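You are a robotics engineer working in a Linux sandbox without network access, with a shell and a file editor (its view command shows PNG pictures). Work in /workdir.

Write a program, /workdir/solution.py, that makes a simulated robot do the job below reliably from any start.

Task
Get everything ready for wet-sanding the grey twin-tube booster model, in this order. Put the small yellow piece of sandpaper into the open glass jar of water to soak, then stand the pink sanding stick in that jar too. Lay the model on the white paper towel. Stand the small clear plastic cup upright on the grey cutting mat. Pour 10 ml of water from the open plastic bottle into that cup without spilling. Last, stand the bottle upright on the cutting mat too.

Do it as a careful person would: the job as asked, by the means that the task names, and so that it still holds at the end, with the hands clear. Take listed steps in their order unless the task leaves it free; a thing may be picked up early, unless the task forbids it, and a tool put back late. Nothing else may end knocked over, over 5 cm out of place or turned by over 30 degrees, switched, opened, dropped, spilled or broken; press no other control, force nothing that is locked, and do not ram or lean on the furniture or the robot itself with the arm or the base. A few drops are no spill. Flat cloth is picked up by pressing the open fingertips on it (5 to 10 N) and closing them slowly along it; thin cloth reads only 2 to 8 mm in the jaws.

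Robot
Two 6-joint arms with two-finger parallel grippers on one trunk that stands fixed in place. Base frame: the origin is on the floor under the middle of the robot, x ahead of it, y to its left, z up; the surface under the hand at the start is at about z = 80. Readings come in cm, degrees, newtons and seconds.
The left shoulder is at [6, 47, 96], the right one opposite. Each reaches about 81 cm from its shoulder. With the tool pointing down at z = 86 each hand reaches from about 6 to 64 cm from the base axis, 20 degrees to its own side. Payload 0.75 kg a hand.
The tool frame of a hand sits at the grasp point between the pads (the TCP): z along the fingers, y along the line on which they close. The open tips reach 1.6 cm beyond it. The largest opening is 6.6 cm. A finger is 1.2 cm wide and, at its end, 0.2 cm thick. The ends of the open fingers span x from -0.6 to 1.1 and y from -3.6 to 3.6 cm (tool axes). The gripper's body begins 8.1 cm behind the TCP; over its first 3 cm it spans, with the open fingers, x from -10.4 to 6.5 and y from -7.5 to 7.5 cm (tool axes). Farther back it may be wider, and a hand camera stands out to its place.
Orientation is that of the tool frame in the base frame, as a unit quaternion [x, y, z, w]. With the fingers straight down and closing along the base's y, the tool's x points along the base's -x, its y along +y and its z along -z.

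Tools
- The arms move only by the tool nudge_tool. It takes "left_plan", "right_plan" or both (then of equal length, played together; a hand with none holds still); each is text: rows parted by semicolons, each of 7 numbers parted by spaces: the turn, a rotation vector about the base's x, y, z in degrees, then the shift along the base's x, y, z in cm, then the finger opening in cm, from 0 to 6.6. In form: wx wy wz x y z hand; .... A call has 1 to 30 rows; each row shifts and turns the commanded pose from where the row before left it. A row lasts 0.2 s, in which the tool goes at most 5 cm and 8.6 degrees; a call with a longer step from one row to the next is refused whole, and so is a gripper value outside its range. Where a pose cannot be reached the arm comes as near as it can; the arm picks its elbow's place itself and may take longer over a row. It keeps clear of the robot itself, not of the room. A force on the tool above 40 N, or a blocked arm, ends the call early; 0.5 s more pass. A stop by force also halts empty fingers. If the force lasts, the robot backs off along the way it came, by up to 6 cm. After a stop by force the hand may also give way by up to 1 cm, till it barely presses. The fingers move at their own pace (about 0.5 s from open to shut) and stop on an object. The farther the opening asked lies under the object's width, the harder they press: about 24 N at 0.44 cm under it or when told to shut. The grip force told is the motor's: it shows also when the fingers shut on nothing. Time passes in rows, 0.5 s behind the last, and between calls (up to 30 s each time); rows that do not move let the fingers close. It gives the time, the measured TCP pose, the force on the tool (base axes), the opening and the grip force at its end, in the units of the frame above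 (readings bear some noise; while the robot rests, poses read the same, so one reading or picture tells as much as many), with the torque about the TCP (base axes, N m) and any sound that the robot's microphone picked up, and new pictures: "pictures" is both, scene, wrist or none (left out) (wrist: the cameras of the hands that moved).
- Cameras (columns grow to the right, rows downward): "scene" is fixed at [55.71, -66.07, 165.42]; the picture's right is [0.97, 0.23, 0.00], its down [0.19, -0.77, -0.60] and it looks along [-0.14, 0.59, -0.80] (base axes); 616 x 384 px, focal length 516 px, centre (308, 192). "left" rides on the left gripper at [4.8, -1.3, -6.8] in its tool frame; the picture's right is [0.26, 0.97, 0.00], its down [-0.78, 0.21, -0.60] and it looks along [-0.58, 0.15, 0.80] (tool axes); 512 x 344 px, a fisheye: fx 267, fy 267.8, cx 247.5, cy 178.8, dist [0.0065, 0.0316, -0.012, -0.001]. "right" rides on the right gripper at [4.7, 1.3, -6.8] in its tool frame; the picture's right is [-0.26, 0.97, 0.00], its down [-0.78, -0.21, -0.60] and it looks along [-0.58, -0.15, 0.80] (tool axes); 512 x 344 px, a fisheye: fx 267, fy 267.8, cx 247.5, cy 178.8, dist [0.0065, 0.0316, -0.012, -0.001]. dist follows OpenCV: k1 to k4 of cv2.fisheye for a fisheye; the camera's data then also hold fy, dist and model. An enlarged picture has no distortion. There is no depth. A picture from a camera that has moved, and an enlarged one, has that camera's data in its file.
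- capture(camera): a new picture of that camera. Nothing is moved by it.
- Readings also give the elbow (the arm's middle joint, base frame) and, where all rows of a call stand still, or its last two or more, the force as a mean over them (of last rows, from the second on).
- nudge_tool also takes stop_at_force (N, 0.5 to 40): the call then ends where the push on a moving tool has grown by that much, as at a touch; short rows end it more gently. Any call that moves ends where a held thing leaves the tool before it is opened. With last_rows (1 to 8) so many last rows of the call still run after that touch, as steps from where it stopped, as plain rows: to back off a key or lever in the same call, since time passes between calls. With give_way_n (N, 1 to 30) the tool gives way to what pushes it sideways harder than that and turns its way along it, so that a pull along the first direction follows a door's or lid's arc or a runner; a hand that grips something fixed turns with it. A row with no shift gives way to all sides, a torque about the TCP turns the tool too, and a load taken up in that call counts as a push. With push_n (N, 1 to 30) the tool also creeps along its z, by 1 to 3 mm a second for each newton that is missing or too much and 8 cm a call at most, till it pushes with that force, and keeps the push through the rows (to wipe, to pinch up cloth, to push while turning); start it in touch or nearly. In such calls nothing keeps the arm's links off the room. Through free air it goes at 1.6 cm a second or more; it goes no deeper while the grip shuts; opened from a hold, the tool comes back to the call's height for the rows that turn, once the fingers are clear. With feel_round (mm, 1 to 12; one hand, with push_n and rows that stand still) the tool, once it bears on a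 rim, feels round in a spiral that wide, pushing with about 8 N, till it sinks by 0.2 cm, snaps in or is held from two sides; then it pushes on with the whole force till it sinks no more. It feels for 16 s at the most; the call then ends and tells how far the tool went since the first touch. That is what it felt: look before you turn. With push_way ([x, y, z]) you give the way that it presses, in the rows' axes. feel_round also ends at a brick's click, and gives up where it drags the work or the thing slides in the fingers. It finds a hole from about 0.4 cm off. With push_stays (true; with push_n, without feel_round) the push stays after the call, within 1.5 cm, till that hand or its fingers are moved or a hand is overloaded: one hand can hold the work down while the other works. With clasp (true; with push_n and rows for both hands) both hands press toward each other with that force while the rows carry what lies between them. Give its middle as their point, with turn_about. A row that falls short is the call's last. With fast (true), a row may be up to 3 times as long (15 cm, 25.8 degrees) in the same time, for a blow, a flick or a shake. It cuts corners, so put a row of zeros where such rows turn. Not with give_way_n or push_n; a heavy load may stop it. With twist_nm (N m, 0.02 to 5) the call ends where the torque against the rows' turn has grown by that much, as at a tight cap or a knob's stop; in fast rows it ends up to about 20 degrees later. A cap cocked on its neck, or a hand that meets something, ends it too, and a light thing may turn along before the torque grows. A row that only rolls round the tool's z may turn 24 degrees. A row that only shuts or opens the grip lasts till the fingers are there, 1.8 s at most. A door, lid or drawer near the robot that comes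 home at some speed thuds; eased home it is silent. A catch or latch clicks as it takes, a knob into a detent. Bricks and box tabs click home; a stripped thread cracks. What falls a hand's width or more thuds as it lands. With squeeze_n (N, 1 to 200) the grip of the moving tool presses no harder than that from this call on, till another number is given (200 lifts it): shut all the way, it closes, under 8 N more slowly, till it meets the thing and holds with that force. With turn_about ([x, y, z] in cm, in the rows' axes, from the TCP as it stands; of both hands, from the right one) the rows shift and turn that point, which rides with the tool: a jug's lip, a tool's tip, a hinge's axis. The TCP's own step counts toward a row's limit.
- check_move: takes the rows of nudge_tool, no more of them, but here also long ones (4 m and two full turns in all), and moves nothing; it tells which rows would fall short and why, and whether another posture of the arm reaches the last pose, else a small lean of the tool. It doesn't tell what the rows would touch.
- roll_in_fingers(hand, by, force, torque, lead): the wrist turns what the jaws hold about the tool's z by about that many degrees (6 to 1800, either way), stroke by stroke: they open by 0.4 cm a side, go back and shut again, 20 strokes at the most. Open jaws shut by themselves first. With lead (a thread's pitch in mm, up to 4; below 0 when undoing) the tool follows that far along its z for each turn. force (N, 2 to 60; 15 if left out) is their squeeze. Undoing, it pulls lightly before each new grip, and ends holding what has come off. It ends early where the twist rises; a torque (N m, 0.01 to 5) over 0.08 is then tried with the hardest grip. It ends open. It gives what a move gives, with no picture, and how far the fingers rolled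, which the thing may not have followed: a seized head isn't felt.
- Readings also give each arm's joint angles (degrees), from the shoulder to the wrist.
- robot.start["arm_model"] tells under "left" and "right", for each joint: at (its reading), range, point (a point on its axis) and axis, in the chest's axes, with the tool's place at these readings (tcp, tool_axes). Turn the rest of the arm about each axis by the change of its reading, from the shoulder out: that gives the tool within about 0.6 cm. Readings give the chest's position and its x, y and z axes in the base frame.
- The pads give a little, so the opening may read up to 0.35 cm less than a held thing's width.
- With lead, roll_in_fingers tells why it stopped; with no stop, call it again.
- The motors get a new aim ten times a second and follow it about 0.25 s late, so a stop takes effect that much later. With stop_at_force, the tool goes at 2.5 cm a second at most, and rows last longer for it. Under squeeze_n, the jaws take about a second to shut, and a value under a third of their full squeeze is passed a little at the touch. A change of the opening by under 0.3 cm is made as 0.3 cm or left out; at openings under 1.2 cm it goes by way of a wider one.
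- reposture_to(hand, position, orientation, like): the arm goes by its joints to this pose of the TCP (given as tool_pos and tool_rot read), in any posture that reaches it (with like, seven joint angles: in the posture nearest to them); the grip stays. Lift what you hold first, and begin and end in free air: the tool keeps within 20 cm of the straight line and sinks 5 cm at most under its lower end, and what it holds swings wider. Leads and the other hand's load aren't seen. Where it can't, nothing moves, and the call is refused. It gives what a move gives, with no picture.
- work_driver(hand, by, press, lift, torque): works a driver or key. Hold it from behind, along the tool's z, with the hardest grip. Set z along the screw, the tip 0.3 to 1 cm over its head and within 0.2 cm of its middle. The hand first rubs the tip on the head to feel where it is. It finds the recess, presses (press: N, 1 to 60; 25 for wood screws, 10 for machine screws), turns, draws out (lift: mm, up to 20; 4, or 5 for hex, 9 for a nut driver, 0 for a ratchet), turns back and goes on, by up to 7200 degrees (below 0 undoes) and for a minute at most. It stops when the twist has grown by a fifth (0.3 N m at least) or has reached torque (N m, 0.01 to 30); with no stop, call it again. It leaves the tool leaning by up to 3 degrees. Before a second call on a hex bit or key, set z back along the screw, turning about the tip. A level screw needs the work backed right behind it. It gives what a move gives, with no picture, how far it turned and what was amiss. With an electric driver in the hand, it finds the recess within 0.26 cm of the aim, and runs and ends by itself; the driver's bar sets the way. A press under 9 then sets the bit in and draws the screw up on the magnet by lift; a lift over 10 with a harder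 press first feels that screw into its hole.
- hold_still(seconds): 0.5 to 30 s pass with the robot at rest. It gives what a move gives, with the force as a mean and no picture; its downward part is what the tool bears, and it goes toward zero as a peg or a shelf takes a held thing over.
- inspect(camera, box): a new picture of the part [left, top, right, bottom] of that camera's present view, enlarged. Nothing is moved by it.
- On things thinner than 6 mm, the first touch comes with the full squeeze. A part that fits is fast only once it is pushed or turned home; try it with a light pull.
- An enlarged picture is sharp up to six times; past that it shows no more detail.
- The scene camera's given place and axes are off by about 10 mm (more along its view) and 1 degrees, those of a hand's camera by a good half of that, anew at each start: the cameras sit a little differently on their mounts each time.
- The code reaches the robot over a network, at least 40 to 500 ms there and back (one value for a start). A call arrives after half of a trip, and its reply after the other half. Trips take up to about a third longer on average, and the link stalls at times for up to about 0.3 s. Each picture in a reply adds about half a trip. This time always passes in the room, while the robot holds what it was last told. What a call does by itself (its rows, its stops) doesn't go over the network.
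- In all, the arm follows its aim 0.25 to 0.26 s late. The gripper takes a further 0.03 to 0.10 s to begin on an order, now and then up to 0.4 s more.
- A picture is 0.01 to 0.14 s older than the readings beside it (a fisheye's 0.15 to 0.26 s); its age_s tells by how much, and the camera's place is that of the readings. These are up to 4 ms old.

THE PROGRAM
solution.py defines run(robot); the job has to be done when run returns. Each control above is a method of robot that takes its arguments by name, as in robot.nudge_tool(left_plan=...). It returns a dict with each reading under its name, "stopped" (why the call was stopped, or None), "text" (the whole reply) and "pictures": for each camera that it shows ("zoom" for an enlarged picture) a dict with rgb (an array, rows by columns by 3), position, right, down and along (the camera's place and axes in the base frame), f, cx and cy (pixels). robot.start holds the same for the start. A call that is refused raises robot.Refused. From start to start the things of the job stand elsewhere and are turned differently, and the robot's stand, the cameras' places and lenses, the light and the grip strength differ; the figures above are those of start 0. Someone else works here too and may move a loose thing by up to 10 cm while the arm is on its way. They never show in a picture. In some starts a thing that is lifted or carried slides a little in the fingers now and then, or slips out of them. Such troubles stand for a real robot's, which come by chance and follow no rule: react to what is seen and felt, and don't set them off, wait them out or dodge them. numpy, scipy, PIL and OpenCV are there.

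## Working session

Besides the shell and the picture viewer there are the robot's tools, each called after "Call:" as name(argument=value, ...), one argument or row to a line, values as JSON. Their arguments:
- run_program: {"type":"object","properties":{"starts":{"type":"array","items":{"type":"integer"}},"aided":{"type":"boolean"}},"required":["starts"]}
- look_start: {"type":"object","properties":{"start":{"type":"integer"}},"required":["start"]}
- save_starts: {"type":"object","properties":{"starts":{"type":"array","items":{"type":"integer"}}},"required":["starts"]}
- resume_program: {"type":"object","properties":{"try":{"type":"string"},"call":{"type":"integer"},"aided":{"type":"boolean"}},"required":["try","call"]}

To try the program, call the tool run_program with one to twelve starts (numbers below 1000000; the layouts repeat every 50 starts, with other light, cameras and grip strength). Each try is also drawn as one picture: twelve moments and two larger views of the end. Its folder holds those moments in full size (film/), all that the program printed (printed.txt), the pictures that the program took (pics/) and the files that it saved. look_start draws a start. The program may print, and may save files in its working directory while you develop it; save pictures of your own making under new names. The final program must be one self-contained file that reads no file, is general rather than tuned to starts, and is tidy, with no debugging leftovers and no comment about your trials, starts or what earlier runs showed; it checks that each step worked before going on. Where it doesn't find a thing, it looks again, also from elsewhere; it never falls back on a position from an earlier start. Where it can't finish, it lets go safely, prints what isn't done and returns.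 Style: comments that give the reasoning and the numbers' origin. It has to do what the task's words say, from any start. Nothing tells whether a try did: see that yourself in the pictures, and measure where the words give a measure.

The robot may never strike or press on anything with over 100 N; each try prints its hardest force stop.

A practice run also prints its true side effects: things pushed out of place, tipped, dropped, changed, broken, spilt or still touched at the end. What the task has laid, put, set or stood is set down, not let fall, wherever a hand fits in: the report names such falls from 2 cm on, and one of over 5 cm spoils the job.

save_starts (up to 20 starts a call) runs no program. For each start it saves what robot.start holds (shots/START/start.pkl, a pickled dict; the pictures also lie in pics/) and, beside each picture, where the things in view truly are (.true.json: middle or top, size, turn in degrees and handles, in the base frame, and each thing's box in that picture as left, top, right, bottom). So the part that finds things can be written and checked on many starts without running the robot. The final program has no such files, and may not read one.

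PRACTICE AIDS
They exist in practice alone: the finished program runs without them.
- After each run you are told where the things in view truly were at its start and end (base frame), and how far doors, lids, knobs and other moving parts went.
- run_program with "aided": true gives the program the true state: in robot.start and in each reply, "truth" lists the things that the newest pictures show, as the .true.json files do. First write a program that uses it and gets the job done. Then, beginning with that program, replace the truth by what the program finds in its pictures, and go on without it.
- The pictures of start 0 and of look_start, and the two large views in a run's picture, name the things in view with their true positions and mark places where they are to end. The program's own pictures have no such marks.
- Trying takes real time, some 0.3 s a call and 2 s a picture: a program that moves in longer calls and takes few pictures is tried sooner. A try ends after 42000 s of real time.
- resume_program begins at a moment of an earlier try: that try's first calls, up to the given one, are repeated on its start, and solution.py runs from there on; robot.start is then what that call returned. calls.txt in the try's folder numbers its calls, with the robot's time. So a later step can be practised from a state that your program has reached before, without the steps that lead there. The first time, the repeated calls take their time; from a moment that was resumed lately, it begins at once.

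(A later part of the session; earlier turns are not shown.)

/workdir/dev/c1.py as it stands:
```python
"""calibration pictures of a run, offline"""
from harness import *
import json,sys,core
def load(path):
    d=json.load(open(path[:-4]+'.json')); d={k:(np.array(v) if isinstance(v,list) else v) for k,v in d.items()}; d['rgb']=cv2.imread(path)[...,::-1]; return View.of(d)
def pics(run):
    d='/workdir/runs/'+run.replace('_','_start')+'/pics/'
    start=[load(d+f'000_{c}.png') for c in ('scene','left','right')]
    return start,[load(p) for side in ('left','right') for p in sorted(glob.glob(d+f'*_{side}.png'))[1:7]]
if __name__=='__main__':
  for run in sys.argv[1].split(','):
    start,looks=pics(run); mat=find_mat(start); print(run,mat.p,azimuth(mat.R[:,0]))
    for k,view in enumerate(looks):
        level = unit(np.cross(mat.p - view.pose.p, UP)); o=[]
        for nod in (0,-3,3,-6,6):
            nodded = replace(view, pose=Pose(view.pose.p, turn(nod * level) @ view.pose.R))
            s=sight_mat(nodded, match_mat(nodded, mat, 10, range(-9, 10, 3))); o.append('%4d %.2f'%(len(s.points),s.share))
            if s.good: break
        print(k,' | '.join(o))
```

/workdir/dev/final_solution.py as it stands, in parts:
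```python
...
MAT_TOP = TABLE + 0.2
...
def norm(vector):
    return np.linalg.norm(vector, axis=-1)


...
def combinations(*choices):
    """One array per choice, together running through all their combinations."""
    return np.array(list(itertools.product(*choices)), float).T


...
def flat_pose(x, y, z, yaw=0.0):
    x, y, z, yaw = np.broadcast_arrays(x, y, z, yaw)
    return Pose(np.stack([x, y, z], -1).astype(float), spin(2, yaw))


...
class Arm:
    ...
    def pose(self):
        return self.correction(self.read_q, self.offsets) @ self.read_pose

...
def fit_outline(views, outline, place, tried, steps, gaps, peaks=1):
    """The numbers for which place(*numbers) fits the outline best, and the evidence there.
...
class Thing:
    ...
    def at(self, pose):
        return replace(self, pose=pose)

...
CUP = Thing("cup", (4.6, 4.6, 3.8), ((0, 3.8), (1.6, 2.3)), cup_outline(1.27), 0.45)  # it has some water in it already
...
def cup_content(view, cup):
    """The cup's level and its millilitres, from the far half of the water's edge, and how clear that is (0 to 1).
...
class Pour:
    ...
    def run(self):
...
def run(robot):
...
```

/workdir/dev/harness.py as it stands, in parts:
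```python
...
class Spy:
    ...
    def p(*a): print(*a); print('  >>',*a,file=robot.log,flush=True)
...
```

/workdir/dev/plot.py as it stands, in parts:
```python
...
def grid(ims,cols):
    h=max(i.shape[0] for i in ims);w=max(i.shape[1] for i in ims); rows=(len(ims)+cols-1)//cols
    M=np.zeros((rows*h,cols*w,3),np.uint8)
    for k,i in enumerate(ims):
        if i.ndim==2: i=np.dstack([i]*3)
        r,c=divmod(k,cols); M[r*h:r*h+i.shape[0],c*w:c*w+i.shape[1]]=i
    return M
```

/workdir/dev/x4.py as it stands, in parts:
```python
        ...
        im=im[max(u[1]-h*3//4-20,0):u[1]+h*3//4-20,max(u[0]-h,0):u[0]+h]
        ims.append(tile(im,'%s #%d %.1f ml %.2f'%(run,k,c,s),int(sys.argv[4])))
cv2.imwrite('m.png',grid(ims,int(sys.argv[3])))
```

Call:
run_program(
  starts=[39,40,41,42,43],
  aided=false,
)

```text
start 39: the program ran to its end; ended at 609 s after 354 calls; force stops 0; side effects: none; picture: runs/052_start39/film.png
truly, at the start (base frame, cm): curled sandpaper middle [33.5, -16.5, 80.2], its own corners [[33.5, -13.6, 80.0], [30.8, -17.6, 80.0], [33.6, -19.4, 80.0], [36.2, -15.4, 80.0]], 100% lying open; rinse jar middle [39.5, -12.8, 83.7], turned 1.0 degrees; fine sanding stick middle [31.2, -0.9, 80.4], turned 14.0 degrees; twin booster model middle [60.3, -10.3, 81.8], turned -126.0 degrees; paper towel middle [41.0, -37.0, 80.0], its own corners [[32.4, -23.5, 80.3], [34.1, -51.4, 80.1], [49.6, -50.5, 80.0], [47.9, -22.6, 80.3]], 100% lying open; water cup middle [46.9, 4.3, 81.9], turned 83.0 degrees; cutting mat top [67.5, -9.0, 80.2], turned -90.0 degrees; water bottle middle [33.1, 7.4, 88.1], turned 112.0 degrees; cutting mat middle [67.2, -14.9, 80.1], turned -90.0 degrees; unpainted model wing middle [55.0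, 22.5, 80.2], turned -95.0 degrees; display base middle [58.0, -47.5, 81.0], turned -90.0 degrees; stirring stick middle [51.5, 32.0, 80.1], turned -87.0 degrees
truly, at the end (base frame, cm): curled sandpaper middle [39.5, -12.8, 81.3], its own corners [[38.6, -15.3, 82.0], [41.9, -12.1, 81.1], [40.9, -10.9, 80.4], [37.0, -13.4, 80.5]], 69% lying open; rinse jar middle [39.5, -12.8, 83.7], turned 1.0 degrees; fine sanding stick middle [40.5, -14.0, 87.1], turned 129.0 degrees; twin booster model middle [41.1, -36.8, 81.7], turned -87.0 degrees; paper towel middle [41.0, -37.0, 80.0], its own corners [[32.4, -23.6, 80.4], [34.1, -51.4, 80.1], [49.6, -50.5, 80.0], [47.9, -22.6, 80.3]], 100% lying open; water cup middle [55.6, -6.9, 82.1], turned 82.0 degrees; cutting mat top [67.5, -9.0, 80.2], turned -90.0 degrees; water bottle middle [55.9, 2.7, 88.3], turned 160.0 degrees
truly, parts that move: black clamp handle turns from 0 (shut) to 40 (open) degrees: -0 at the start, -0 to -0 on the way, -0 at the end; shaker switch turns from -13 (shut) to 13 (open) degrees: -13 at the start, -13 to -13 on the way, -13 at the end; booth fan switch turns from -13 (shut) to 13 (open) degrees: -13 at the start, -13 to -13 on the way, -13 at the end
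done: sandpaper into the jar
done: sanding stick into the jar
done: model onto the towel
done: cup onto the mat
poured 12.5 ml
done: 10 ml into the cup, bottle onto the mat

start 40: the program ran to its end; ended at 515 s after 362 calls; force stops 0; side effects: none; picture: runs/052_start40/film.png
truly, at the start (base frame, cm): curled sandpaper middle [33.5, -21.5, 80.2], its own corners [[33.5, -18.6, 80.0], [30.8, -22.6, 80.0], [33.6, -24.4, 80.0], [36.2, -20.4, 80.0]], 100% lying open; rinse jar middle [45.7, -22.7, 83.7], turned 102.0 degrees; fine sanding stick middle [28.1, -10.6, 80.4], turned 146.0 degrees; twin booster model middle [60.3, -15.4, 81.8], turned -126.0 degrees; paper towel middle [41.0, -42.0, 80.0], its own corners [[32.4, -28.6, 80.3], [34.1, -56.4, 80.1], [49.6, -55.5, 80.0], [47.9, -27.6, 80.3]], 100% lying open; water cup middle [47.4, 2.4, 81.9], turned 35.0 degrees; cutting mat top [67.5, -14.0, 80.2], turned -90.0 degrees; water bottle middle [38.3, 12.0, 88.1], turned -97.0 degrees; unpainted model wing middle [55.0, 17.5, 80.2], turned -95.0 degrees; stirring stick middle [51.5, 27.0, 80.1], turned -87.0 degrees; cutting mat middle [67.2, -19.9, 80.1], turned -90.0 degrees; black clamp handle middle [62.5, 10.5, 80.7], turned to -0.0 degrees (shut 0.0, open 40.0); spring clamp middle [63.7, 11.7, 80.6], turned -52.0 degrees
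truly, at the end (base frame, cm): curled sandpaper middle [45.6, -22.6, 81.7], its own corners [[43.5, -23.6, 83.2], [48.0, -23.4, 81.8], [47.7, -22.1, 80.4], [43.2, -22.0, 80.5]], 51% lying open; rinse jar middle [45.7, -22.7, 83.7], turned 102.0 degrees; fine sanding stick middle [46.1, -24.1, 87.0], turned 108.0 degrees; twin booster model middle [41.1, -41.8, 81.7], turned -87.0 degrees; paper towel middle [41.0, -42.0, 80.0], its own corners [[32.4, -28.6, 80.4], [34.1, -56.4, 80.1], [49.6, -55.5, 80.0], [47.9, -27.6, 80.3]], 100% lying open; water cup middle [55.7, -6.9, 82.1], turned 20.0 degrees; cutting mat top [67.5, -14.0, 80.2], turned -90.0 degrees; water bottle middle [58.7, -13.3, 88.3], turned -94.0 degrees; paint shaker plug middle [35.0, 60.3, 88.0], turned 0.0 degrees
truly, parts that move: black clamp handle turns from 0 (shut) to 40 (open) degrees: -0 at the start, -0 to -0 on the way, -0 at the end; shaker switch turns from -13 (shut) to 13 (open) degrees: -13 at the start, -13 to -13 on the way, -13 at the end
done: sandpaper into the jar
done: sanding stick into the jar
done: model onto the towel
done: cup onto the mat
poured 10.1 ml
done: 10 ml into the cup, bottle onto the mat

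start 41: the program ran to its end; ended at 572 s after 368 calls; force stops 0; side effects: none; picture: runs/052_start41/film.png
truly, at the start (base frame, cm): curled sandpaper middle [33.5, -21.5, 80.2], its own corners [[33.5, -18.6, 80.0], [30.8, -22.6, 80.0], [33.6, -24.4, 80.0], [36.2, -20.4, 80.0]], 100% lying open; rinse jar middle [45.4, -19.8, 83.7], turned 147.0 degrees; fine sanding stick middle [26.2, -13.3, 80.4], turned 96.0 degrees; twin booster model middle [60.3, -15.4, 81.8], turned -126.0 degrees; paper towel middle [41.0, -42.0, 80.0], its own corners [[32.4, -28.6, 80.3], [34.1, -56.4, 80.1], [49.6, -55.5, 80.0], [47.9, -27.6, 80.3]], 100% lying open; water cup middle [37.1, -4.3, 81.9], turned 165.0 degrees; cutting mat top [67.5, -14.0, 80.2], turned -90.0 degrees; water bottle middle [45.2, 11.4, 88.1], turned -61.0 degrees; unpainted model wing middle [55.0, 17.5, 80.2], turned -95.0 degrees; stirring stick middle [51.5, 27.0, 80.1], turned -87.0 degrees; black clamp handle middle [62.5, 10.5, 80.7], turned to -0.0 degrees (shut 0.0, open 40.0)
truly, at the end (base frame, cm): curled sandpaper middle [45.7, -19.3, 81.3], its own corners [[43.4, -20.2, 80.4], [48.0, -19.6, 80.4], [47.3, -18.2, 80.8], [44.4, -17.7, 82.4]], 64% lying open; rinse jar middle [45.4, -19.8, 83.7], turned 148.0 degrees; fine sanding stick middle [44.4, -18.5, 87.1], turned -53.0 degrees; twin booster model middle [41.4, -42.1, 81.7], turned -87.0 degrees; paper towel middle [41.0, -42.0, 80.0], its own corners [[32.4, -28.6, 80.4], [34.1, -56.4, 80.1], [49.6, -55.5, 80.0], [47.9, -27.6, 80.3]], 100% lying open; water cup middle [54.1, -12.1, 82.1], turned -157.0 degrees; cutting mat top [67.5, -14.0, 80.2], turned -90.0 degrees; water bottle middle [55.5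, -2.3, 88.3], turned -86.0 degrees; paint shaker plug middle [35.0, 60.3, 88.0], turned 0.0 degrees
truly, parts that move: black clamp handle turns from 0 (shut) to 40 (open) degrees: -0 at the start, -0 to -0 on the way, -0 at the end; shaker switch turns from -13 (shut) to 13 (open) degrees: -13 at the start, -13 to -13 on the way, -13 at the end; booth fan switch turns from -13 (shut) to 13 (open) degrees: -13 at the start, -13 to -13 on the way, -13 at the end; shaker jar holder turns from -50 (shut) to 50 (open) degrees: 0 at the start, 0 to 0 on the way, 0 at the end
done: sandpaper into the jar
done: sanding stick into the jar
done: model onto the towel
done: cup onto the mat
poured 10.2 ml
done: 10 ml into the cup, bottle onto the mat

start 42: the program ran to its end; ended at 663 s after 421 calls; force stops 0; side effects: none; picture: runs/052_start42/film.png
truly, at the start (base frame, cm): curled sandpaper middle [33.5, 3.5, 80.2], its own corners [[33.5, 6.4, 80.0], [30.8, 2.4, 80.0], [33.6, 0.6, 80.0], [36.2, 4.6, 80.0]], 100% lying open; rinse jar middle [42.5, 5.5, 83.7], turned 117.0 degrees; fine sanding stick middle [31.7, 14.7, 80.4], turned 171.0 degrees; twin booster model middle [60.3, 9.6, 81.8], turned -126.0 degrees; paper towel middle [41.0, -17.0, 80.0], its own corners [[32.4, -3.6, 80.3], [34.1, -31.4, 80.1], [49.6, -30.5, 80.0], [47.9, -2.6, 80.3]], 100% lying open; water cup middle [37.9, 26.2, 81.9], turned 68.0 degrees; cutting mat top [67.5, 11.0, 80.2], turned -90.0 degrees; water bottle middle [33.2, 38.8, 88.1], turned 136.0 degrees; unpainted model wing middle [55.0, 42.5, 80.2], turned -95.0 degrees; stirring stick middle [51.5, 52.0, 80.1], turned -87.0 degrees; black clamp handle middle [62.5, 35.5, 80.7], turned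 to -0.0 degrees (shut 0.0, open 40.0)
truly, at the end (base frame, cm): curled sandpaper middle [42.5, 5.6, 80.8], its own corners [[42.4, 2.9, 80.7], [44.7, 6.9, 81.1], [43.0, 8.1, 80.4], [40.0, 4.6, 80.4]], 83% lying open; rinse jar middle [42.5, 5.5, 83.7], turned 117.0 degrees; fine sanding stick middle [43.4, 4.4, 87.2], turned -58.0 degrees; twin booster model middle [39.8, -15.4, 81.7], turned -89.0 degrees; paper towel middle [41.1, -17.0, 80.0], its own corners [[32.8, -3.4, 80.4], [34.1, -31.4, 80.1], [49.6, -30.6, 80.0], [48.2, -2.7, 80.3]], 100% lying open; water cup middle [54.1, 10.0, 82.1], turned 50.0 degrees; cutting mat top [67.5, 11.0, 80.2], turned -90.0 degrees; water bottle middle [56.0, 17.6, 88.3], turned 176.0 degrees
truly, parts that move: black clamp handle turns from 0 (shut) to 40 (open) degrees: -0 at the start, -0 to -0 on the way, -0 at the end; booth fan switch turns from -13 (shut) to 13 (open) degrees: -13 at the start, -13 to -13 on the way, -13 at the end
done: sandpaper into the jar
done: sanding stick into the jar
done: model onto the towel
done: cup onto the mat
poured 10.1 ml
done: 10 ml into the cup, bottle onto the mat

start 43: the program ran to its end; ended at 643 s after 417 calls; force stops 0; side effects: none; picture: runs/052_start43/film.png
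truly, at the start (base frame, cm): curled sandpaper middle [33.5, -21.5, 80.2], its own corners [[33.5, -18.6, 80.0], [30.8, -22.6, 80.0], [33.6, -24.4, 80.0], [36.2, -20.4, 80.0]], 100% lying open; rinse jar middle [43.6, -12.3, 83.7], turned 0.0 degrees; fine sanding stick middle [27.4, -13.3, 80.4], turned -172.0 degrees; twin booster model middle [60.3, -15.3, 81.8], turned -126.0 degrees; paper towel middle [41.0, -42.0, 80.0], its own corners [[32.4, -28.5, 80.3], [34.1, -56.4, 80.1], [49.6, -55.5, 80.0], [47.9, -27.6, 80.3]], 100% lying open; water cup middle [39.1, -4.2, 81.9], turned -168.0 degrees; cutting mat top [67.5, -14.0, 80.2], turned -90.0 degrees; water bottle middle [29.8, 16.3, 88.1], turned -89.0 degrees; unpainted model wing middle [55.0, 17.5, 80.2], turned -95.0 degrees; stirring stick middle [51.5, 27.0, 80.1], turned -87.0 degrees; black clamp handle middle [62.5, 10.5, 80.7], turned to -0.0 degrees (shut 0.0, open 40.0); spring clamp middle [63.7, 11.7, 80.6], turned -52.0 degrees
truly, at the end (base frame, cm): curled sandpaper middle [43.8, -12.2, 80.7], its own corners [[42.2, -14.5, 80.4], [46.2, -12.1, 80.4], [45.7, -10.9, 80.6], [41.1, -11.5, 80.4]], 82% lying open; rinse jar middle [43.6, -12.3, 83.7], turned 0.0 degrees; fine sanding stick middle [44.7, -13.6, 87.3], turned -52.0 degrees; twin booster model middle [40.9, -41.9, 81.7], turned -87.0 degrees; paper towel middle [40.9, -42.0, 80.0], its own corners [[32.4, -28.5, 80.4], [33.9, -56.4, 80.1], [49.4, -55.6, 80.0], [47.9, -27.7, 80.3]], 100% lying open; water cup middle [55.7, -6.8, 82.1], turned -115.0 degrees; cutting mat top [67.5, -14.0, 80.2], turned -90.0 degrees; water bottle middle [55.7, -16.2, 88.3], turned -105.0 degrees; paint shaker plug middle [35.0, 60.3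, 88.0], turned 0.0 degrees
truly, parts that move: black clamp handle turns from 0 (shut) to 40 (open) degrees: -0 at the start, -0 to -0 on the way, -0 at the end; shaker jar holder turns from -50 (shut) to 50 (open) degrees: 0 at the start, 0 to 0 on the way, 0 at the end; shaker switch turns from -13 (shut) to 13 (open) degrees: -13 at the start, -13 to -13 on the way, -13 at the end; booth fan switch turns from -13 (shut) to 13 (open) degrees: -13 at the start, -13 to -13 on the way, -13 at the end
done: sandpaper into the jar
done: sanding stick into the jar
done: model onto the towel
done: cup onto the mat
poured 9.8 ml
done: 10 ml into the cup, bottle onto the mat
```

```bash
cd /workdir; md5sum solution.py; cat runs/052_start39/calls.txt | awk 'NR>195' | awk '{printf "%s %s %s | ", $1,$2,$4} NR%8==0{print ""}'; echo; ls runs/052_start39/pics/*.png | tail -70 | xargs -n1 basename | tr '\n' ' '; cat runs/052_start39/pics/$(ls runs/052_start39/pics | grep json | tail -20 | head -1); cat dev/y6.py; cat dev/nv.py | head -40
```

```text
db2de1604cc89f6471086919870c5a31  solution.py
196 374.5 nudge_tool | 197 375.6 nudge_tool | 198 375.9 inspect | 199 376.5 inspect | 200 377.1 inspect | 201 378.9 nudge_tool | 202 379.9 nudge_tool | 203 380.2 inspect | 
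204 380.7 inspect | 205 381.4 inspect | 206 383.2 nudge_tool | 207 384.9 nudge_tool | 208 387.4 nudge_tool | 209 389.2 nudge_tool | 210 390.3 nudge_tool | 211 390.6 inspect | 
212 391.1 inspect | 213 397.6 nudge_tool | 214 404.8 nudge_tool | 215 405.8 nudge_tool | 216 406.1 inspect | 217 406.6 inspect | 218 407.1 inspect | 219 407.5 inspect | 
220 408.5 inspect | 221 409.0 inspect | 222 414.7 nudge_tool | 223 415.1 inspect | 224 418.1 nudge_tool | 225 418.4 inspect | 226 420.1 nudge_tool | 227 420.4 inspect | 
228 423.5 nudge_tool | 229 423.8 inspect | 230 425.2 nudge_tool | 231 425.5 inspect | 232 428.5 nudge_tool | 233 428.9 inspect | 234 430.3 nudge_tool | 235 430.7 inspect | 
236 433.8 nudge_tool | 237 434.1 inspect | 238 435.6 nudge_tool | 239 435.9 inspect | 240 438.9 nudge_tool | 241 439.2 inspect | 242 440.7 nudge_tool | 243 441.0 inspect | 
244 444.1 nudge_tool | 245 444.4 inspect | 246 445.8 nudge_tool | 247 446.2 inspect | 248 449.2 nudge_tool | 249 449.5 inspect | 250 450.9 nudge_tool | 251 451.3 inspect | 
252 454.3 nudge_tool | 253 454.6 inspect | 254 455.2 inspect | 255 458.1 nudge_tool | 256 458.5 inspect | 257 460.2 nudge_tool | 258 460.5 inspect | 259 463.5 nudge_tool | 
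260 463.8 inspect | 261 464.2 inspect | 262 467.3 nudge_tool | 263 467.6 inspect | 264 469.4 nudge_tool | 265 469.8 inspect | 266 472.9 nudge_tool | 267 473.2 inspect | 
268 473.7 inspect | 269 476.7 nudge_tool | 270 477.1 inspect | 271 478.9 nudge_tool | 272 479.2 inspect | 273 482.2 nudge_tool | 274 482.6 inspect | 275 483.2 inspect | 
276 486.2 nudge_tool | 277 486.5 inspect | 278 488.5 nudge_tool | 279 488.8 inspect | 280 491.8 nudge_tool | 281 492.1 inspect | 282 492.6 inspect | 283 495.6 nudge_tool | 
284 495.9 inspect | 285 497.7 nudge_tool | 286 498.1 inspect | 287 501.1 nudge_tool | 288 501.3 inspect | 289 501.8 inspect | 290 504.8 nudge_tool | 291 505.1 inspect | 
292 506.7 nudge_tool | 293 507.1 inspect | 294 510.1 nudge_tool | 295 510.4 inspect | 296 510.8 inspect | 297 513.8 nudge_tool | 298 514.2 inspect | 299 515.7 nudge_tool | 
300 516.0 inspect | 301 519.1 nudge_tool | 302 519.4 inspect | 303 519.9 inspect | 304 522.9 nudge_tool | 305 523.3 inspect | 306 524.9 nudge_tool | 307 525.2 inspect | 
308 528.2 nudge_tool | 309 528.5 inspect | 310 529.1 inspect | 311 532.1 nudge_tool | 312 532.4 inspect | 313 534.1 nudge_tool | 314 534.5 inspect | 315 537.5 nudge_tool | 
316 537.9 inspect | 317 538.3 inspect | 318 541.3 nudge_tool | 319 541.6 inspect | 320 542.2 inspect | 321 545.2 nudge_tool | 322 545.5 inspect | 323 549.5 hold_still | 
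324 549.8 inspect | 325 550.3 inspect | 326 553.4 nudge_tool | 327 553.7 inspect | 328 557.7 hold_still | 329 558.1 inspect | 330 558.5 inspect | 331 561.5 nudge_tool | 
332 561.9 inspect | 333 565.8 hold_still | 334 566.1 inspect | 335 571.4 nudge_tool | 336 576.2 nudge_tool | 337 582.4 nudge_tool | 338 586.0 nudge_tool | 339 587.0 nudge_tool | 
340 587.3 inspect | 341 587.8 inspect | 342 588.2 inspect | 343 589.9 nudge_tool | 344 592.0 nudge_tool | 345 593.8 nudge_tool | 346 596.4 nudge_tool | 347 602.5 nudge_tool | 
348 602.9 inspect | 349 603.5 inspect | 350 604.7 inspect | 351 605.5 inspect | 352 606.4 inspect | 353 607.7 reposture_to | 354 608.8 reposture_to | 
263_zoom.png 265_zoom.png 267_zoom.png 269_zoom.png 271_zoom.png 273_zoom.png 275_zoom.png 277_zoom.png 280_zoom.png 282_zoom.png 284_zoom.png 286_zoom.png 288_zoom.png 290_zoom.png 292_zoom.png 293_zoom.png 295_zoom.png 297_zoom.png 300_zoom.png 301_zoom.png 303_zoom.png 305_zoom.png 307_zoom.png 308_zoom.png 310_zoom.png 312_zoom.png 314_zoom.png 315_zoom.png 317_zoom.png 320_zoom.png 322_zoom.png 323_zoom.png 325_zoom.png 327_zoom.png 329_zoom.png 330_zoom.png 332_zoom.png 334_zoom.png 336_zoom.png 337_zoom.png 339_zoom.png 342_zoom.png 344_zoom.png 345_zoom.png 347_zoom.png 349_zoom.png 351_zoom.png 352_zoom.png 354_zoom.png 356_zoom.png 358_zoom.png 359_zoom.png 361_zoom.png 362_zoom.png 365_zoom.png 367_zoom.png 368_zoom.png 370_zoom.png 372_zoom.png 373_zoom.png 375_zoom.png 377_zoom.png 384_zoom.png 385_zoom.png 386_zoom.png 392_zoom.png 393_zoom.png 394_zoom.png 395_zoom.png 396_zoom.png {"position": [51.11, -16.15, 100.11], "right": [0.8785, 0.4025, 0.2572], "down": [0.4095, -0.9119, 0.0283], "along": [0.2459, 0.0803, -0.9659], "f": 1071.6, "cx": 160.2, "cy": 664.3, "age_s": 0.228}import re,glob,sys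,numpy as np
for f in sorted(glob.glob('/workdir/runs/0*_start*/log.txt')):
    run=f.split('/')[3]
    if int(run[:3])<int(sys.argv[1]): continue
    segs=[];cur=None
    for l in open(f):
        m=re.search(r'# level.*content=([\d.]+).*tilt=([\d.]+)',l)
        if m:
            if float(m[2])==0: cur=dict(c0=float(m[1]),d=[]); segs.append(cur)
            last=(float(m[1]),float(m[2]))
        m=re.search(r'# dip peak=([\d.]+) gain=([-\d.]+) poured=([-\d.]+)',l)
        if m and cur is not None: cur['d'].append((float(m[1]),float(m[2]),float(m[3]),last[1]))
    for s in segs:
        if not s['d']: continue
        d=np.array(s['d']); 
        k=next((i for i in range(len(d)) if d[i,1]>0.45 and d[i,0]>75),len(d))
        pre=d[max(k-4,0):k]
        print(run,'c0 %.1f'%s['c0'],'first %.1f'%d[0,1],'dry max %.2f'%(np.abs(d[1:max(k-3,2),1]).max() if len(d)>1 else 0),'drift %.1f'%(d[k-4,2] if k>=4 else 0),'|',' '.join('%.1f'%g for g in pre[:,1]),'| %.1f:'%(d[k,0] if k<len(d) else 0),' '.join('%.1f'%g for g in d[k:k+16,1]),'| end %.1f depth %.1f'%(d[-1,2],(d[k:,0]-d[k:,3]).max() if k<len(d) else 0))
"""show noted views with the fitted outlines: nv.py RUN_START 'python filter on n' cols width"""
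from harness import *; from plot import grid
import sys
def read(run):
    d=glob.glob('/workdir/runs/'+run.replace('_','_start'))[0]; out=[]
    with open(d+'/notes.pkl','rb') as f:
        while True:
            try: n=pickle.load(f)
            except EOFError: return out
            n['dir']=d; out.append(n)
import functools
@functools.lru_cache(None)
def files(d):
    calls=[int(l.split()[0]) for l in open(d+'/log.txt') if ' inspect ' in l and l[0].isdigit()]
    return dict(zip(['%03d_zoom'%c for c in calls],sorted(glob.glob(d+'/pics/*_zoom.png'))[-len(calls):]))
def views(n):
    return [replace(v,rgb=cv2.imread(files(n['dir'])[v.rgb])[...,::-1].astype(np.float32)) if isinstance(v.rgb,str) else v for v in n.get('views',[])]
def bgr(v): return np.ascontiguousarray(np.clip(v.rgb,0,255).astype(np.uint8)[...,::-1])
def draw(im,v,pts,col=(0,0,255),r=1.2):
    for u in v.pixel(np.asarray(pts).reshape(-1,3)):
        if abs(u).max()<5000: cv2.circle(im,(int(round(u[0]*8)),int(round(u[1]*8))),int(r*8),col,-1,cv2.LINE_AA,3)
    return im
def fresh(t):
    return [k for k in KINDS if k.name==t.name and k.size==t.size][0].at(t.pose)
def outline(t): return t.pose.place(np.vstack([e.points for e in fresh(t).outline]))
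def tile(im,text,W):
    h,w=im.shape[:2]; s=min(W/w,W*.75/h); im=cv2.resize(im,None,fx=s,fy=s,interpolation=cv2.INTER_AREA); o=np.zeros((int(W*.75)+1,W+1,3),np.uint8); o[:im.shape[0],:im.shape[1]]=im
    cv2.putText(o,text,(4,14),0,.45,(0,0,255),1); return o
def picture(n,v,W,marks=True):
    im=bgr(v)
    for k,c in (('stayed',(0,200,0)),('moved',(0,0,255))):
        if k in n and marks: draw(im,v,outline(n[k][0]),c)
    if 'spots' in n and marks: draw(im,v,n['spots'],(255,0,0),.7)
    return tile(im,'%s %d %s %s'%(n['dir'].split('start')[1],n['call'],n['tag'],n.get('name','')[-6:]),W)
if __name__=='__main__':
    cols,W=int(sys.argv[3]),int(sys.argv[4]); ims=[]
    for run in sys.argv[1].split(','):
        for n in read(run):
            if eval(sys.argv[2],dict(norm=norm,tag=n['tag'],name=n.get('name',''),call=n['call'],n=n)): ims+=[picture(n,v,W,len(sys.argv)<6) for v in views(n)]
    print(len(ims)); cv2.imwrite('/workdir/dev/m.png',grid(ims[:24],cols))
```

```bash
cd /workdir/dev; export OMP_NUM_THREADS=1; cat > lev.py <<'E'
"""levels in the cup close-ups of an unaided run"""
from c1 import *
from plot import grid
def zooms(run):
    d='/workdir/runs/'+run.replace('_','_start')
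    calls=[int(l.split()[0]) for l in open(d+'/calls.txt') if l.strip().endswith('inspect')]
    return list(zip(calls,sorted(glob.glob(d+'/pics/*_zoom.png'))[-len(calls):]))
def levels(run,x,y):
    Z=zooms(run); V=[(c,load(p)) for c,p in Z]
    from collections import Counter
    key=lambda v:(tuple(v.pose.p.round(0)),round(v.focal[0],-1))
    near=[(c,v) for c,v in V if v.pose.p[2]<125 and v.focal[0]>1200]
    best=Counter(key(v) for c,v in near).most_common(1)[0][0]
    cam=np.array(best[0]); f=best[1]
    S=[(c,v) for c,v in near if norm(v.pose.p-cam)<1.3 and abs(v.focal[0]/f-1)<.06]
    place=lambda a,b:flat_pose(a,b,MAT_TOP)
    xy,sure=fit_outline([S[0][1]],CUP.outline,place,combinations(np.arange(x-3,x+3,.3),np.arange(y-3,y+3,.3)).T,(1,1),(.3,.15,.07))
    cup=CUP.at(place(*xy))
    return cup,[(c,v,*cup_content(v,cup)) for c,v in S]
if __name__=='__main__':
    cup,L=levels(sys.argv[1],float(sys.argv[2]),float(sys.argv[3])); print(cup.pose.p)
    print(' '.join('%d:%.1f(%.2f)'%(c,ml,cl) for c,v,lv,ml,cl in L))
    ims=[]
    for c,v,lv,ml,cl in L[:1]+L[-11:]:
        im=np.ascontiguousarray(np.clip(v.rgb,0,255).astype(np.uint8)[...,::-1]); im=cv2.resize(im,(330,330),interpolation=cv2.INTER_AREA); cv2.putText(im,'%d %.1f ml'%(c,ml),(4,16),0,.55,(0,0,255),2); ims.append(im)
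    cv2.imwrite('m.png',grid(ims,4))
E
python3 lev.py 052_39 55.6 -6.9; python3 y6.py 46 | cut -c1-190
```

```text
[52.6 -9.9 80.2]
50:5.5(0.00)
046_start102 c0 9.7 first -0.1 dry max 0.33 drift -0.3 | -0.0 0.0 -0.0 0.3 | 87.6: 2.1 1.0 2.6 1.8 0.5 0.8 0.5 | end 9.4 depth 5.0
046_start163 c0 10.1 first 0.1 dry max 0.44 drift 0.1 | 0.0 -0.0 -0.0 -0.0 | 87.6: 1.7 0.9 1.6 1.5 1.4 1.1 2.3 | end 10.4 depth 5.7
046_start179 c0 10.6 first -0.5 dry max 0.48 drift -0.5 | -0.0 -0.1 0.1 0.1 | 88.6: 3.1 1.8 1.8 1.0 2.9 | end 10.2 depth 3.8
046_start208 c0 10.2 first 0.4 dry max 0.27 drift 0.8 | -0.0 -0.3 0.0 0.0 | 84.5: 0.5 6.1 -0.5 0.4 3.2 | end 10.3 depth 4.5
046_start210 c0 10.2 first 0.4 dry max 0.37 drift 1.7 | 0.1 0.3 0.1 0.4 | 90.4: 1.3 -0.8 0.4 0.0 0.2 0.2 -0.0 0.2 0.2 -0.0 0.2 0.2 -0.1 0.1 -0.0 1.1 | end 5.1 depth 25.8
046_start210 c0 14.7 first 0.5 dry max 0.05 drift 0.0 |  | 94.2: 0.5 -0.1 0.1 1.6 -0.8 1.9 -1.1 1.3 -0.8 0.8 1.4 | end 9.4 depth 6.3
046_start212 c0 10.3 first -0.4 dry max 0.67 drift -0.0 | -0.0 -0.4 0.0 0.0 | 85.5: 0.8 2.3 1.9 2.2 0.7 1.4 0.9 | end 9.9 depth 4.6
046_start214 c0 10.5 first 0.2 dry max 0.32 drift -0.4 | -0.3 -0.0 -0.0 0.4 | 88.6: 2.4 1.3 1.8 1.7 0.8 2.5 | end 10.4 depth 4.1
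046_start222 c0 10.0 first 0.1 dry max 0.31 drift 0.7 | -0.0 -0.2 -0.0 0.1 | 87.6: 3.0 1.8 4.7 | end 10.1 depth 4.5
046_start226 c0 10.2 first -0.4 dry max 0.20 drift -0.3 | 0.0 -0.1 -0.0 -0.0 | 85.5: 0.5 2.7 0.7 1.0 1.4 1.7 1.1 1.2 | end 9.9 depth 4.6
046_start228 c0 10.2 first -0.1 dry max 0.24 drift 0.2 | 0.0 0.1 -0.0 0.3 | 86.6: 4.0 1.3 1.8 0.8 0.4 1.2 | end 9.8 depth 3.7
046_start231 c0 10.1 first -0.1 dry max 0.38 drift -0.0 | 0.0 0.4 0.0 -0.0 | 84.5: 1.2 1.8 0.9 3.0 0.2 0.4 2.5 | end 10.4 depth 4.6
046_start234 c0 10.2 first -0.0 dry max 0.37 drift -0.3 | 0.0 0.0 -0.0 0.1 | 89.6: 2.3 -1.0 1.7 1.1 0.6 1.6 1.1 1.8 1.9 | end 11.0 depth 6.1
047_start210 c0 10.3 first 0.4 dry max 0.27 drift -0.0 | -0.0 -0.0 -0.0 0.4 | 88.6: 3.7 1.0 1.6 -0.1 2.7 | end 9.3 depth 4.1
047_start250 c0 10.2 first -0.0 dry max 0.56 drift 0.0 | -0.0 -0.2 0.0 0.2 | 85.5: 3.0 1.8 1.8 0.3 1.3 1.6 | end 9.8 depth 5.1
047_start253 c0 10.1 first -0.1 dry max 0.50 drift 0.1 | 0.1 -0.0 -0.1 0.1 | 89.6: 1.9 1.5 0.5 3.1 0.2 1.9 0.8 | end 10.0 depth 5.3
047_start257 c0 9.9 first 0.4 dry max 0.23 drift 0.0 | -0.0 0.0 -1.1 0.3 | 87.6: 1.9 -0.8 0.1 1.4 1.1 2.5 1.7 1.7 2.1 | end 10.6 depth 5.2
047_start265 c0 10.2 first 0.5 dry max 0.35 drift 0.3 | 0.3 -0.1 0.1 0.0 | 84.5: 2.5 0.2 -0.8 2.5 0.1 1.3 0.5 1.6 2.2 | end 10.1 depth 5.1
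047_start266 c0 10.5 first -0.0 dry max 0.52 drift -0.0 | 0.0 -0.0 0.1 0.3 | 86.6: 0.9 2.2 0.7 1.4 2.0 0.2 1.5 1.0 | end 10.3 depth 4.8
047_start268 c0 10.1 first -0.0 dry max 0.25 drift 0.1 | 0.1 0.0 0.0 -0.1 | 86.6: 4.3 1.4 0.5 1.6 1.5 0.5 | end 9.7 depth 3.9
047_start270 c0 10.0 first -0.3 dry max 0.40 drift 0.1 | -0.0 -0.0 0.0 -0.0 | 87.6: 1.4 2.8 1.6 0.9 1.3 0.6 1.8 | end 10.3 depth 5.3
047_start275 c0 10.3 first 0.4 dry max 0.59 drift 0.3 | 0.1 -0.0 0.1 0.2 | 88.6: 3.6 -1.1 2.1 2.1 0.1 1.3 0.8 0.3 | end 9.5 depth 3.8
047_start277 c0 9.7 first 0.5 dry max 0.23 drift -0.0 | -0.0 0.0 0.0 0.0 | 89.6: 3.4 0.7 2.5 0.2 1.6 0.6 1.8 | end 10.8 depth 5.0
047_start283 c0 10.4 first 0.3 dry max 0.40 drift 0.1 | -0.0 0.0 -0.3 0.4 | 90.6: 3.6 1.6 1.9 0.7 -0.3 1.6 0.9 | end 10.0 depth 3.9
050_start137 c0 10.1 first -0.2 dry max 0.22 drift 0.1 | -0.0 0.0 -0.0 0.1 | 85.5: 2.1 1.3 1.4 1.8 0.7 1.7 0.6 | end 9.8 depth 5.4
051_start187 c0 9.9 first -0.0 dry max 0.20 drift 0.1 | 0.1 -0.0 -0.0 0.2 | 85.5: 1.6 2.0 2.2 1.5 -0.2 1.5 1.4 | end 10.2 depth 5.2
051_start237 c0 10.0 first 0.5 dry max 0.18 drift 0.0 | -0.0 -0.0 -0.0 -0.5 | 89.6: 4.4 1.5 0.9 1.7 1.3 | end 9.4 depth 4.9
051_start257 c0 10.1 first -0.3 dry max 0.44 drift -0.1 | -0.1 0.1 0.0 0.2 | 86.6: 0.6 3.9 2.0 -0.1 1.9 1.9 | end 10.5 depth 4.6
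051_start273 c0 10.3 first -0.1 dry max 0.48 drift -0.0 | -0.0 -0.0 -0.0 0.0 | 87.6: 0.6 5.6 1.6 0.9 0.7 | end 9.4 depth 4.5
051_start287 c0 10.3 first -0.3 dry max 0.32 drift 0.1 | 0.0 -0.1 -0.0 0.3 | 89.6: 3.9 2.3 1.2 -0.5 0.9 2.6 | end 10.7 depth 3.7
051_start87 c0 10.4 first 0.1 dry max 0.39 drift -0.1 | 0.0 0.0 -0.0 -0.1 | 86.6: 0.5 2.0 2.8 1.7 0.8 2.0 | end 9.7 depth 4.8
```

View /workdir/dev/m.png

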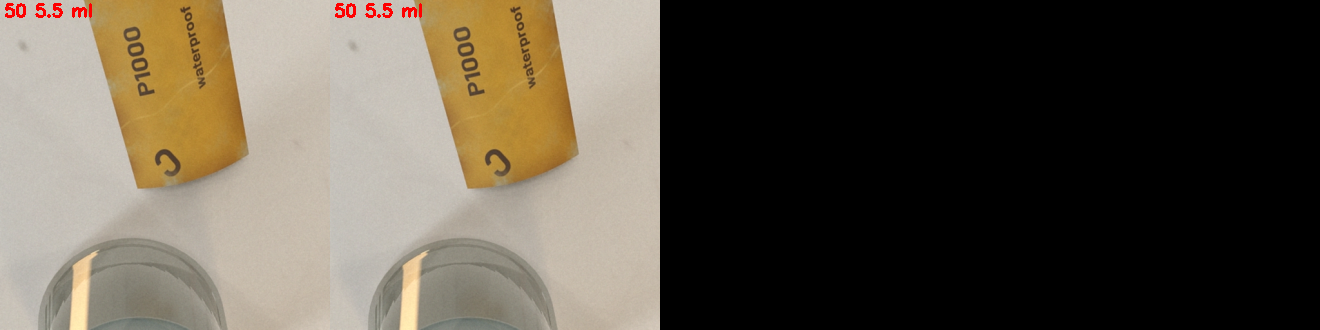

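```bash
cd /workdir; md5sum solution.py dev/old/solution_052.py; wc -l solution.py; cat src/i_pour.py
```

```text
db2de1604cc89f6471086919870c5a31  solution.py
db2de1604cc89f6471086919870c5a31  dev/old/solution_052.py
2153 solution.py
# ---------------------------------------------------------------- pouring

DOSE = 10.0       # ml
SAFE_TILT = 50.0  # even a bottle that is full to its shoulder holds its water up to here
REST_BELOW = 3.5  # between dips the bottle rests this many degrees short of pouring


class Pour:
    """Doses water from the held bottle in short dips, while the other hand's camera reads the level in the cup.

    A reading comes over a second late, which at up to 10 ml a second is too late to stop a running stream by.
    """

    def __init__(self, lookout, planner):
        self.lookout, self.planner, self.bench, self.things = lookout, planner, lookout.bench, lookout.things
        self.arm = self.watcher = self.toward = self.aside = None
        self.tilt, self.peak = 0.0, SAFE_TILT  # of the bottle at rest, and in the next dip
        self.before, self.poured = None, 0.0   # ml in the cup at first, and added since
        self.blind = []                        # bearings from which the water did not show

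    @property
    def lacking(self):
        """The millilitres still to be poured. Less than a small dip brings counts as none."""
        return DOSE - self.poured if DOSE - self.poured > 0.7 else 0.0

    @property
    def cup(self):
        return self.things[CUP.name]

    def planned(self, tilts):
        return pouring(self.cup, self.arm.hold, self.toward, self.aside, tilts)

    def postures(self, tilts):
        return self.arm.solve(self.planned(tilts) @ self.arm.hold)

    def tilt_to(self, tilt, pace):
        path = self.postures(np.linspace(self.tilt, tilt, int(abs(tilt - self.tilt) / 2) + 2))
        if not self.arm.can_follow(path):
            raise Blocked("the bottle cannot be tilted as planned")
        self.tilt = tilt
        self.arm.follow(path, pace)

    def take_places(self, arm):
        """The bottle goes beside the cup, and the camera where it sees into the cup past the bottle's neck."""
        def cost(bearing):
            return (np.maximum(np.abs(wrap(bearing - self.toward)) - 95, 0) / 20
                    + sum(1.5 * (np.abs(wrap(bearing - blind)) < 25) for blind in self.blind))

        self.arm, self.watcher = arm, self.bench.other(arm)
        (self.toward, self.aside), worth = self.planner.pour_goal(arm, arm.hold, arm.q)
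        if worth < IMPOSSIBLE:
            raise Blocked("there is no way to tilt the bottle over the cup")
        self.bench.travel(arm, self.postures(0.0), lowest=0, upright=True, pace=0.7)
        shoulder = self.planned(np.array([70, 85])).place(circle(2.2, 12, 6))
        wanted = np.vstack([self.cup.pose.place(np.vstack([circle(0, 2, 6), circle(2.6, 3.8, 12)])), *shoulder])
        # From over 45 degrees off the vertical the cup's front wall begins to hide the water's far edge.
        posture = self.bench.viewpoint(self.watcher, wanted, 25, cost, self.postures(np.arange(0, 97, 12)))
        if posture is None:
            raise Blocked("the free hand's camera cannot see into the cup")
        self.watcher.opening = WIDE_OPEN
        self.bench.travel(self.watcher, posture)

    def cup_view(self):
        views = self.bench.close_ups(self.cup.middle, 4.5, [self.watcher])
        if not views:
            raise Trouble("the cup is out of the camera's view")
        return views[0]

    def measure(self, view):
        """Read how much is poured by now, and return how much of it is new.

        While neither cup nor camera moves, their errors drop out of the differences. For that, what the bottle
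        hides in pouring is left out of all readings alike.
        """
        tilted = [BOTTLE.at(self.planned(tilt)) for tilt in (80, 88)]
        level, content, clear = cup_content(view.without(tilted), self.cup)
        note("level", views=[view], thing=self.cup, level=level, content=content, clear=clear, tilt=self.tilt)
        before = content if self.before is None else self.before
        gain = content - before - self.poured
        if clear < 0.5 or gain < -2.5:
            self.blind.append(azimuth(view.pose.p - self.cup.pose.p))
            raise Trouble("the water's edge in the cup does not show clearly")
        self.things[CUP.name] = replace(self.cup, outline=cup_outline(level))
        self.before, self.poured = before, content - before
        return gain

    def true_tilt(self):
        return np.degrees(np.arccos(self.arm.load.pose.R[2, 2]))

    def aim_lip(self, tilt):
        """Tilt the bottle, and trim it till its blue ring shows that the lip is where it should be."""
        for attempt in range(TRIES):
            if attempt or not 0 <= tilt - self.tilt < 2:  # a small step is left to the dip
                self.tilt_to(tilt, 0.5)
            bottle = self.arm.load
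            views = self.bench.close_ups(bottle.pose.p + 13 * bottle.pose.R[:, 2], 7, [self.watcher])

            def place(x, y):
                return flat_pose(x, y, 0) @ bottle.pose

            shift, sure = fit_outline(views, BOTTLE.outline, place, combinations(*[np.arange(-4, 4.1, 0.4)] * 2).T,
                                      (1, 1), (0.3, 0.15))
            if sure > 0.35:
                self.arm.held = bottle.at(self.arm.pose.inverse() @ bottle.pose.shifted([*shift, 0]))
            miss = norm((self.arm.load.pose.place(RING[None]) - self.planned(self.tilt).place(RING[None]))[0, :2])
            note("ring", views=views, thing=bottle, moved=(self.arm.load, sure), best=shift, miss=miss, tilt=self.true_tilt())
            if miss < 0.6:
                return
        raise Trouble("the bottle's lip does not stay over the cup")

    def dip(self, tilt):
        """Dip the bottle to a tilt for 0.4 s, by the hand's roll alone, which has the least friction of all joints.

        Then a second passes: while the water in the cup is rippled, it reads a millilitre low.
        """
        arm = self.arm
        roll = (tilt - self.true_tilt()) / (arm.pose.R[:, 2] @ np.cross(UP, heading(self.toward)))
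        aim = arm.aim.copy()
        aim[5] = arm.read_q[5] + roll + arm.leads(arm.q)[int(roll > 0), 5] - arm.extra_lead[int(roll > 0), 5]
        arm.send(arm.aim + np.outer([0.5, 1, 1, 0.5] + [0] * 6, aim - arm.aim))

    def run(self):
        held, view = self.arm.held, self.cup_view()
        self.things[CUP.name] = self.lookout.refine(self.cup, [view], (0.25, 0.12, 0.07))[0]
        self.measure(view)
        had, readings, flowing = self.poured, [], False
        self.peak = max(self.peak - 6, SAFE_TILT)  # taken up anew, the bottle may sit a few degrees differently
        try:
            while self.lacking:
                if self.peak > 100:
                    raise Trouble("no more water comes from the bottle")
                # A dip brings more from a deeper rest, so once water flows, that follows the dips only from afar.
                # Follow it must: the lip is no longer over the cup in a dip of much over 6 degrees.
                self.aim_lip(max(self.tilt, self.peak - REST_BELOW - flowing))
                self.dip(self.peak)
                gain = self.measure(self.cup_view())
                if DOSE - self.poured < 2:  # the readings that decide the dose are taken again on calmer water
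                    self.watcher.read(self.bench.robot.hold_still(seconds=3))
                    gain += self.measure(self.cup_view())
                readings.append(self.before + self.poured)
                flowing = self.poured - had >= 1
                note("dip", peak=self.peak, gain=gain, poured=self.poured)
                if flowing:
                    # Each 12 ml that have left put off the flow by a degree; a degree more adds 3 ml to a dip.
                    wanted = np.clip(self.lacking / 2, 0.5, 1.8)
                    self.peak += gain / 12 + np.clip((wanted - gain) / 3, -0.6, 0.35)
                else:
                    # As the bottle comes down over the cup, the dry readings drift by up to a millilitre.
                    self.before = np.median(readings[-5:]) - had
                    self.poured = readings[-1] - self.before
                    # The fill is unknown, so feel for it, in strides that lower the lip by 0.13 cm against the
                    # middle of the water's surface. The first dip that pours then brings 5 ml at the most.
                    self.peak += np.interp(self.peak, (60, 75, 87), (2.2, 1.3, 1.0)) * np.clip(self.lacking / 8, 0.3, 1)
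        finally:
            self.tilt_to(0, 0.8)
            self.arm.held = held
        print(f"poured {self.poured:.1f} ml")
```

```bash
cd /workdir; cat dev/lev.py; ls runs | tail -12; ls runs/052_start39; cat runs/052_start39/printed.txt; sed -n 300,345p runs/052_start39/calls.txt | cut -c1-200
```

```text
"""levels in the cup close-ups of an unaided run"""
from c1 import *
from plot import grid
def zooms(run):
    d='/workdir/runs/'+run.replace('_','_start')
    calls=[int(l.split()[0]) for l in open(d+'/calls.txt') if l.strip().endswith('inspect')]
    return list(zip(calls,sorted(glob.glob(d+'/pics/*_zoom.png'))[-len(calls):]))
def levels(run,x,y):
    Z=zooms(run); V=[(c,load(p)) for c,p in Z]
    from collections import Counter
    key=lambda v:(tuple(v.pose.p.round(0)),round(v.focal[0],-1))
    near=[(c,v) for c,v in V if v.pose.p[2]<125 and v.focal[0]>1200]
    best=Counter(key(v) for c,v in near).most_common(1)[0][0]
    cam=np.array(best[0]); f=best[1]
    S=[(c,v) for c,v in near if norm(v.pose.p-cam)<1.3 and abs(v.focal[0]/f-1)<.06]
    place=lambda a,b:flat_pose(a,b,MAT_TOP)
    xy,sure=fit_outline([S[0][1]],CUP.outline,place,combinations(np.arange(x-3,x+3,.3),np.arange(y-3,y+3,.3)).T,(1,1),(.3,.15,.07))
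    cup=CUP.at(place(*xy))
    return cup,[(c,v,*cup_content(v,cup)) for c,v in S]
if __name__=='__main__':
    cup,L=levels(sys.argv[1],float(sys.argv[2]),float(sys.argv[3])); print(cup.pose.p)
    print(' '.join('%d:%.1f(%.2f)'%(c,ml,cl) for c,v,lv,ml,cl in L))
    ims=[]
    for c,v,lv,ml,cl in L[:1]+L[-11:]:
        im=np.ascontiguousarray(np.clip(v.rgb,0,255).astype(np.uint8)[...,::-1]); im=cv2.resize(im,(330,330),interpolation=cv2.INTER_AREA); cv2.putText(im,'%d %.1f ml'%(c,ml),(4,16),0,.55,(0,0,255),2); ims.append(im)
    cv2.imwrite('m.png',grid(ims,4))
050_start87
051_start187
051_start237
051_start257
051_start273
051_start287
051_start87
052_start39
052_start40
052_start41
052_start42
052_start43
calls.txt
film
film.png
pics
printed.txt
solution.py
done: sandpaper into the jar
done: sanding stick into the jar
done: model onto the towel
done: cup onto the mat
poured 12.5 ml
done: 10 ml into the cup, bottle onto the mat
300 516.0 s inspect
301 519.1 s nudge_tool
302 519.4 s inspect
303 519.9 s inspect
304 522.9 s nudge_tool
305 523.3 s inspect
306 524.9 s nudge_tool
307 525.2 s inspect
308 528.2 s nudge_tool
309 528.5 s inspect
310 529.1 s inspect
311 532.1 s nudge_tool
312 532.4 s inspect
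313 534.1 s nudge_tool
314 534.5 s inspect
315 537.5 s nudge_tool
316 537.9 s inspect
317 538.3 s inspect
318 541.3 s nudge_tool
319 541.6 s inspect
320 542.2 s inspect
321 545.2 s nudge_tool
322 545.5 s inspect
323 549.5 s hold_still
324 549.8 s inspect
325 550.3 s inspect
326 553.4 s nudge_tool
327 553.7 s inspect
328 557.7 s hold_still
329 558.1 s inspect
330 558.5 s inspect
331 561.5 s nudge_tool
332 561.9 s inspect
333 565.8 s hold_still
334 566.1 s inspect
335 571.4 s nudge_tool
336 576.2 s nudge_tool
337 582.4 s nudge_tool
338 586.0 s nudge_tool
339 587.0 s nudge_tool
340 587.3 s inspect
341 587.8 s inspect
342 588.2 s inspect
343 589.9 s nudge_tool
344 592.0 s nudge_tool
345 593.8 s nudge_tool
```

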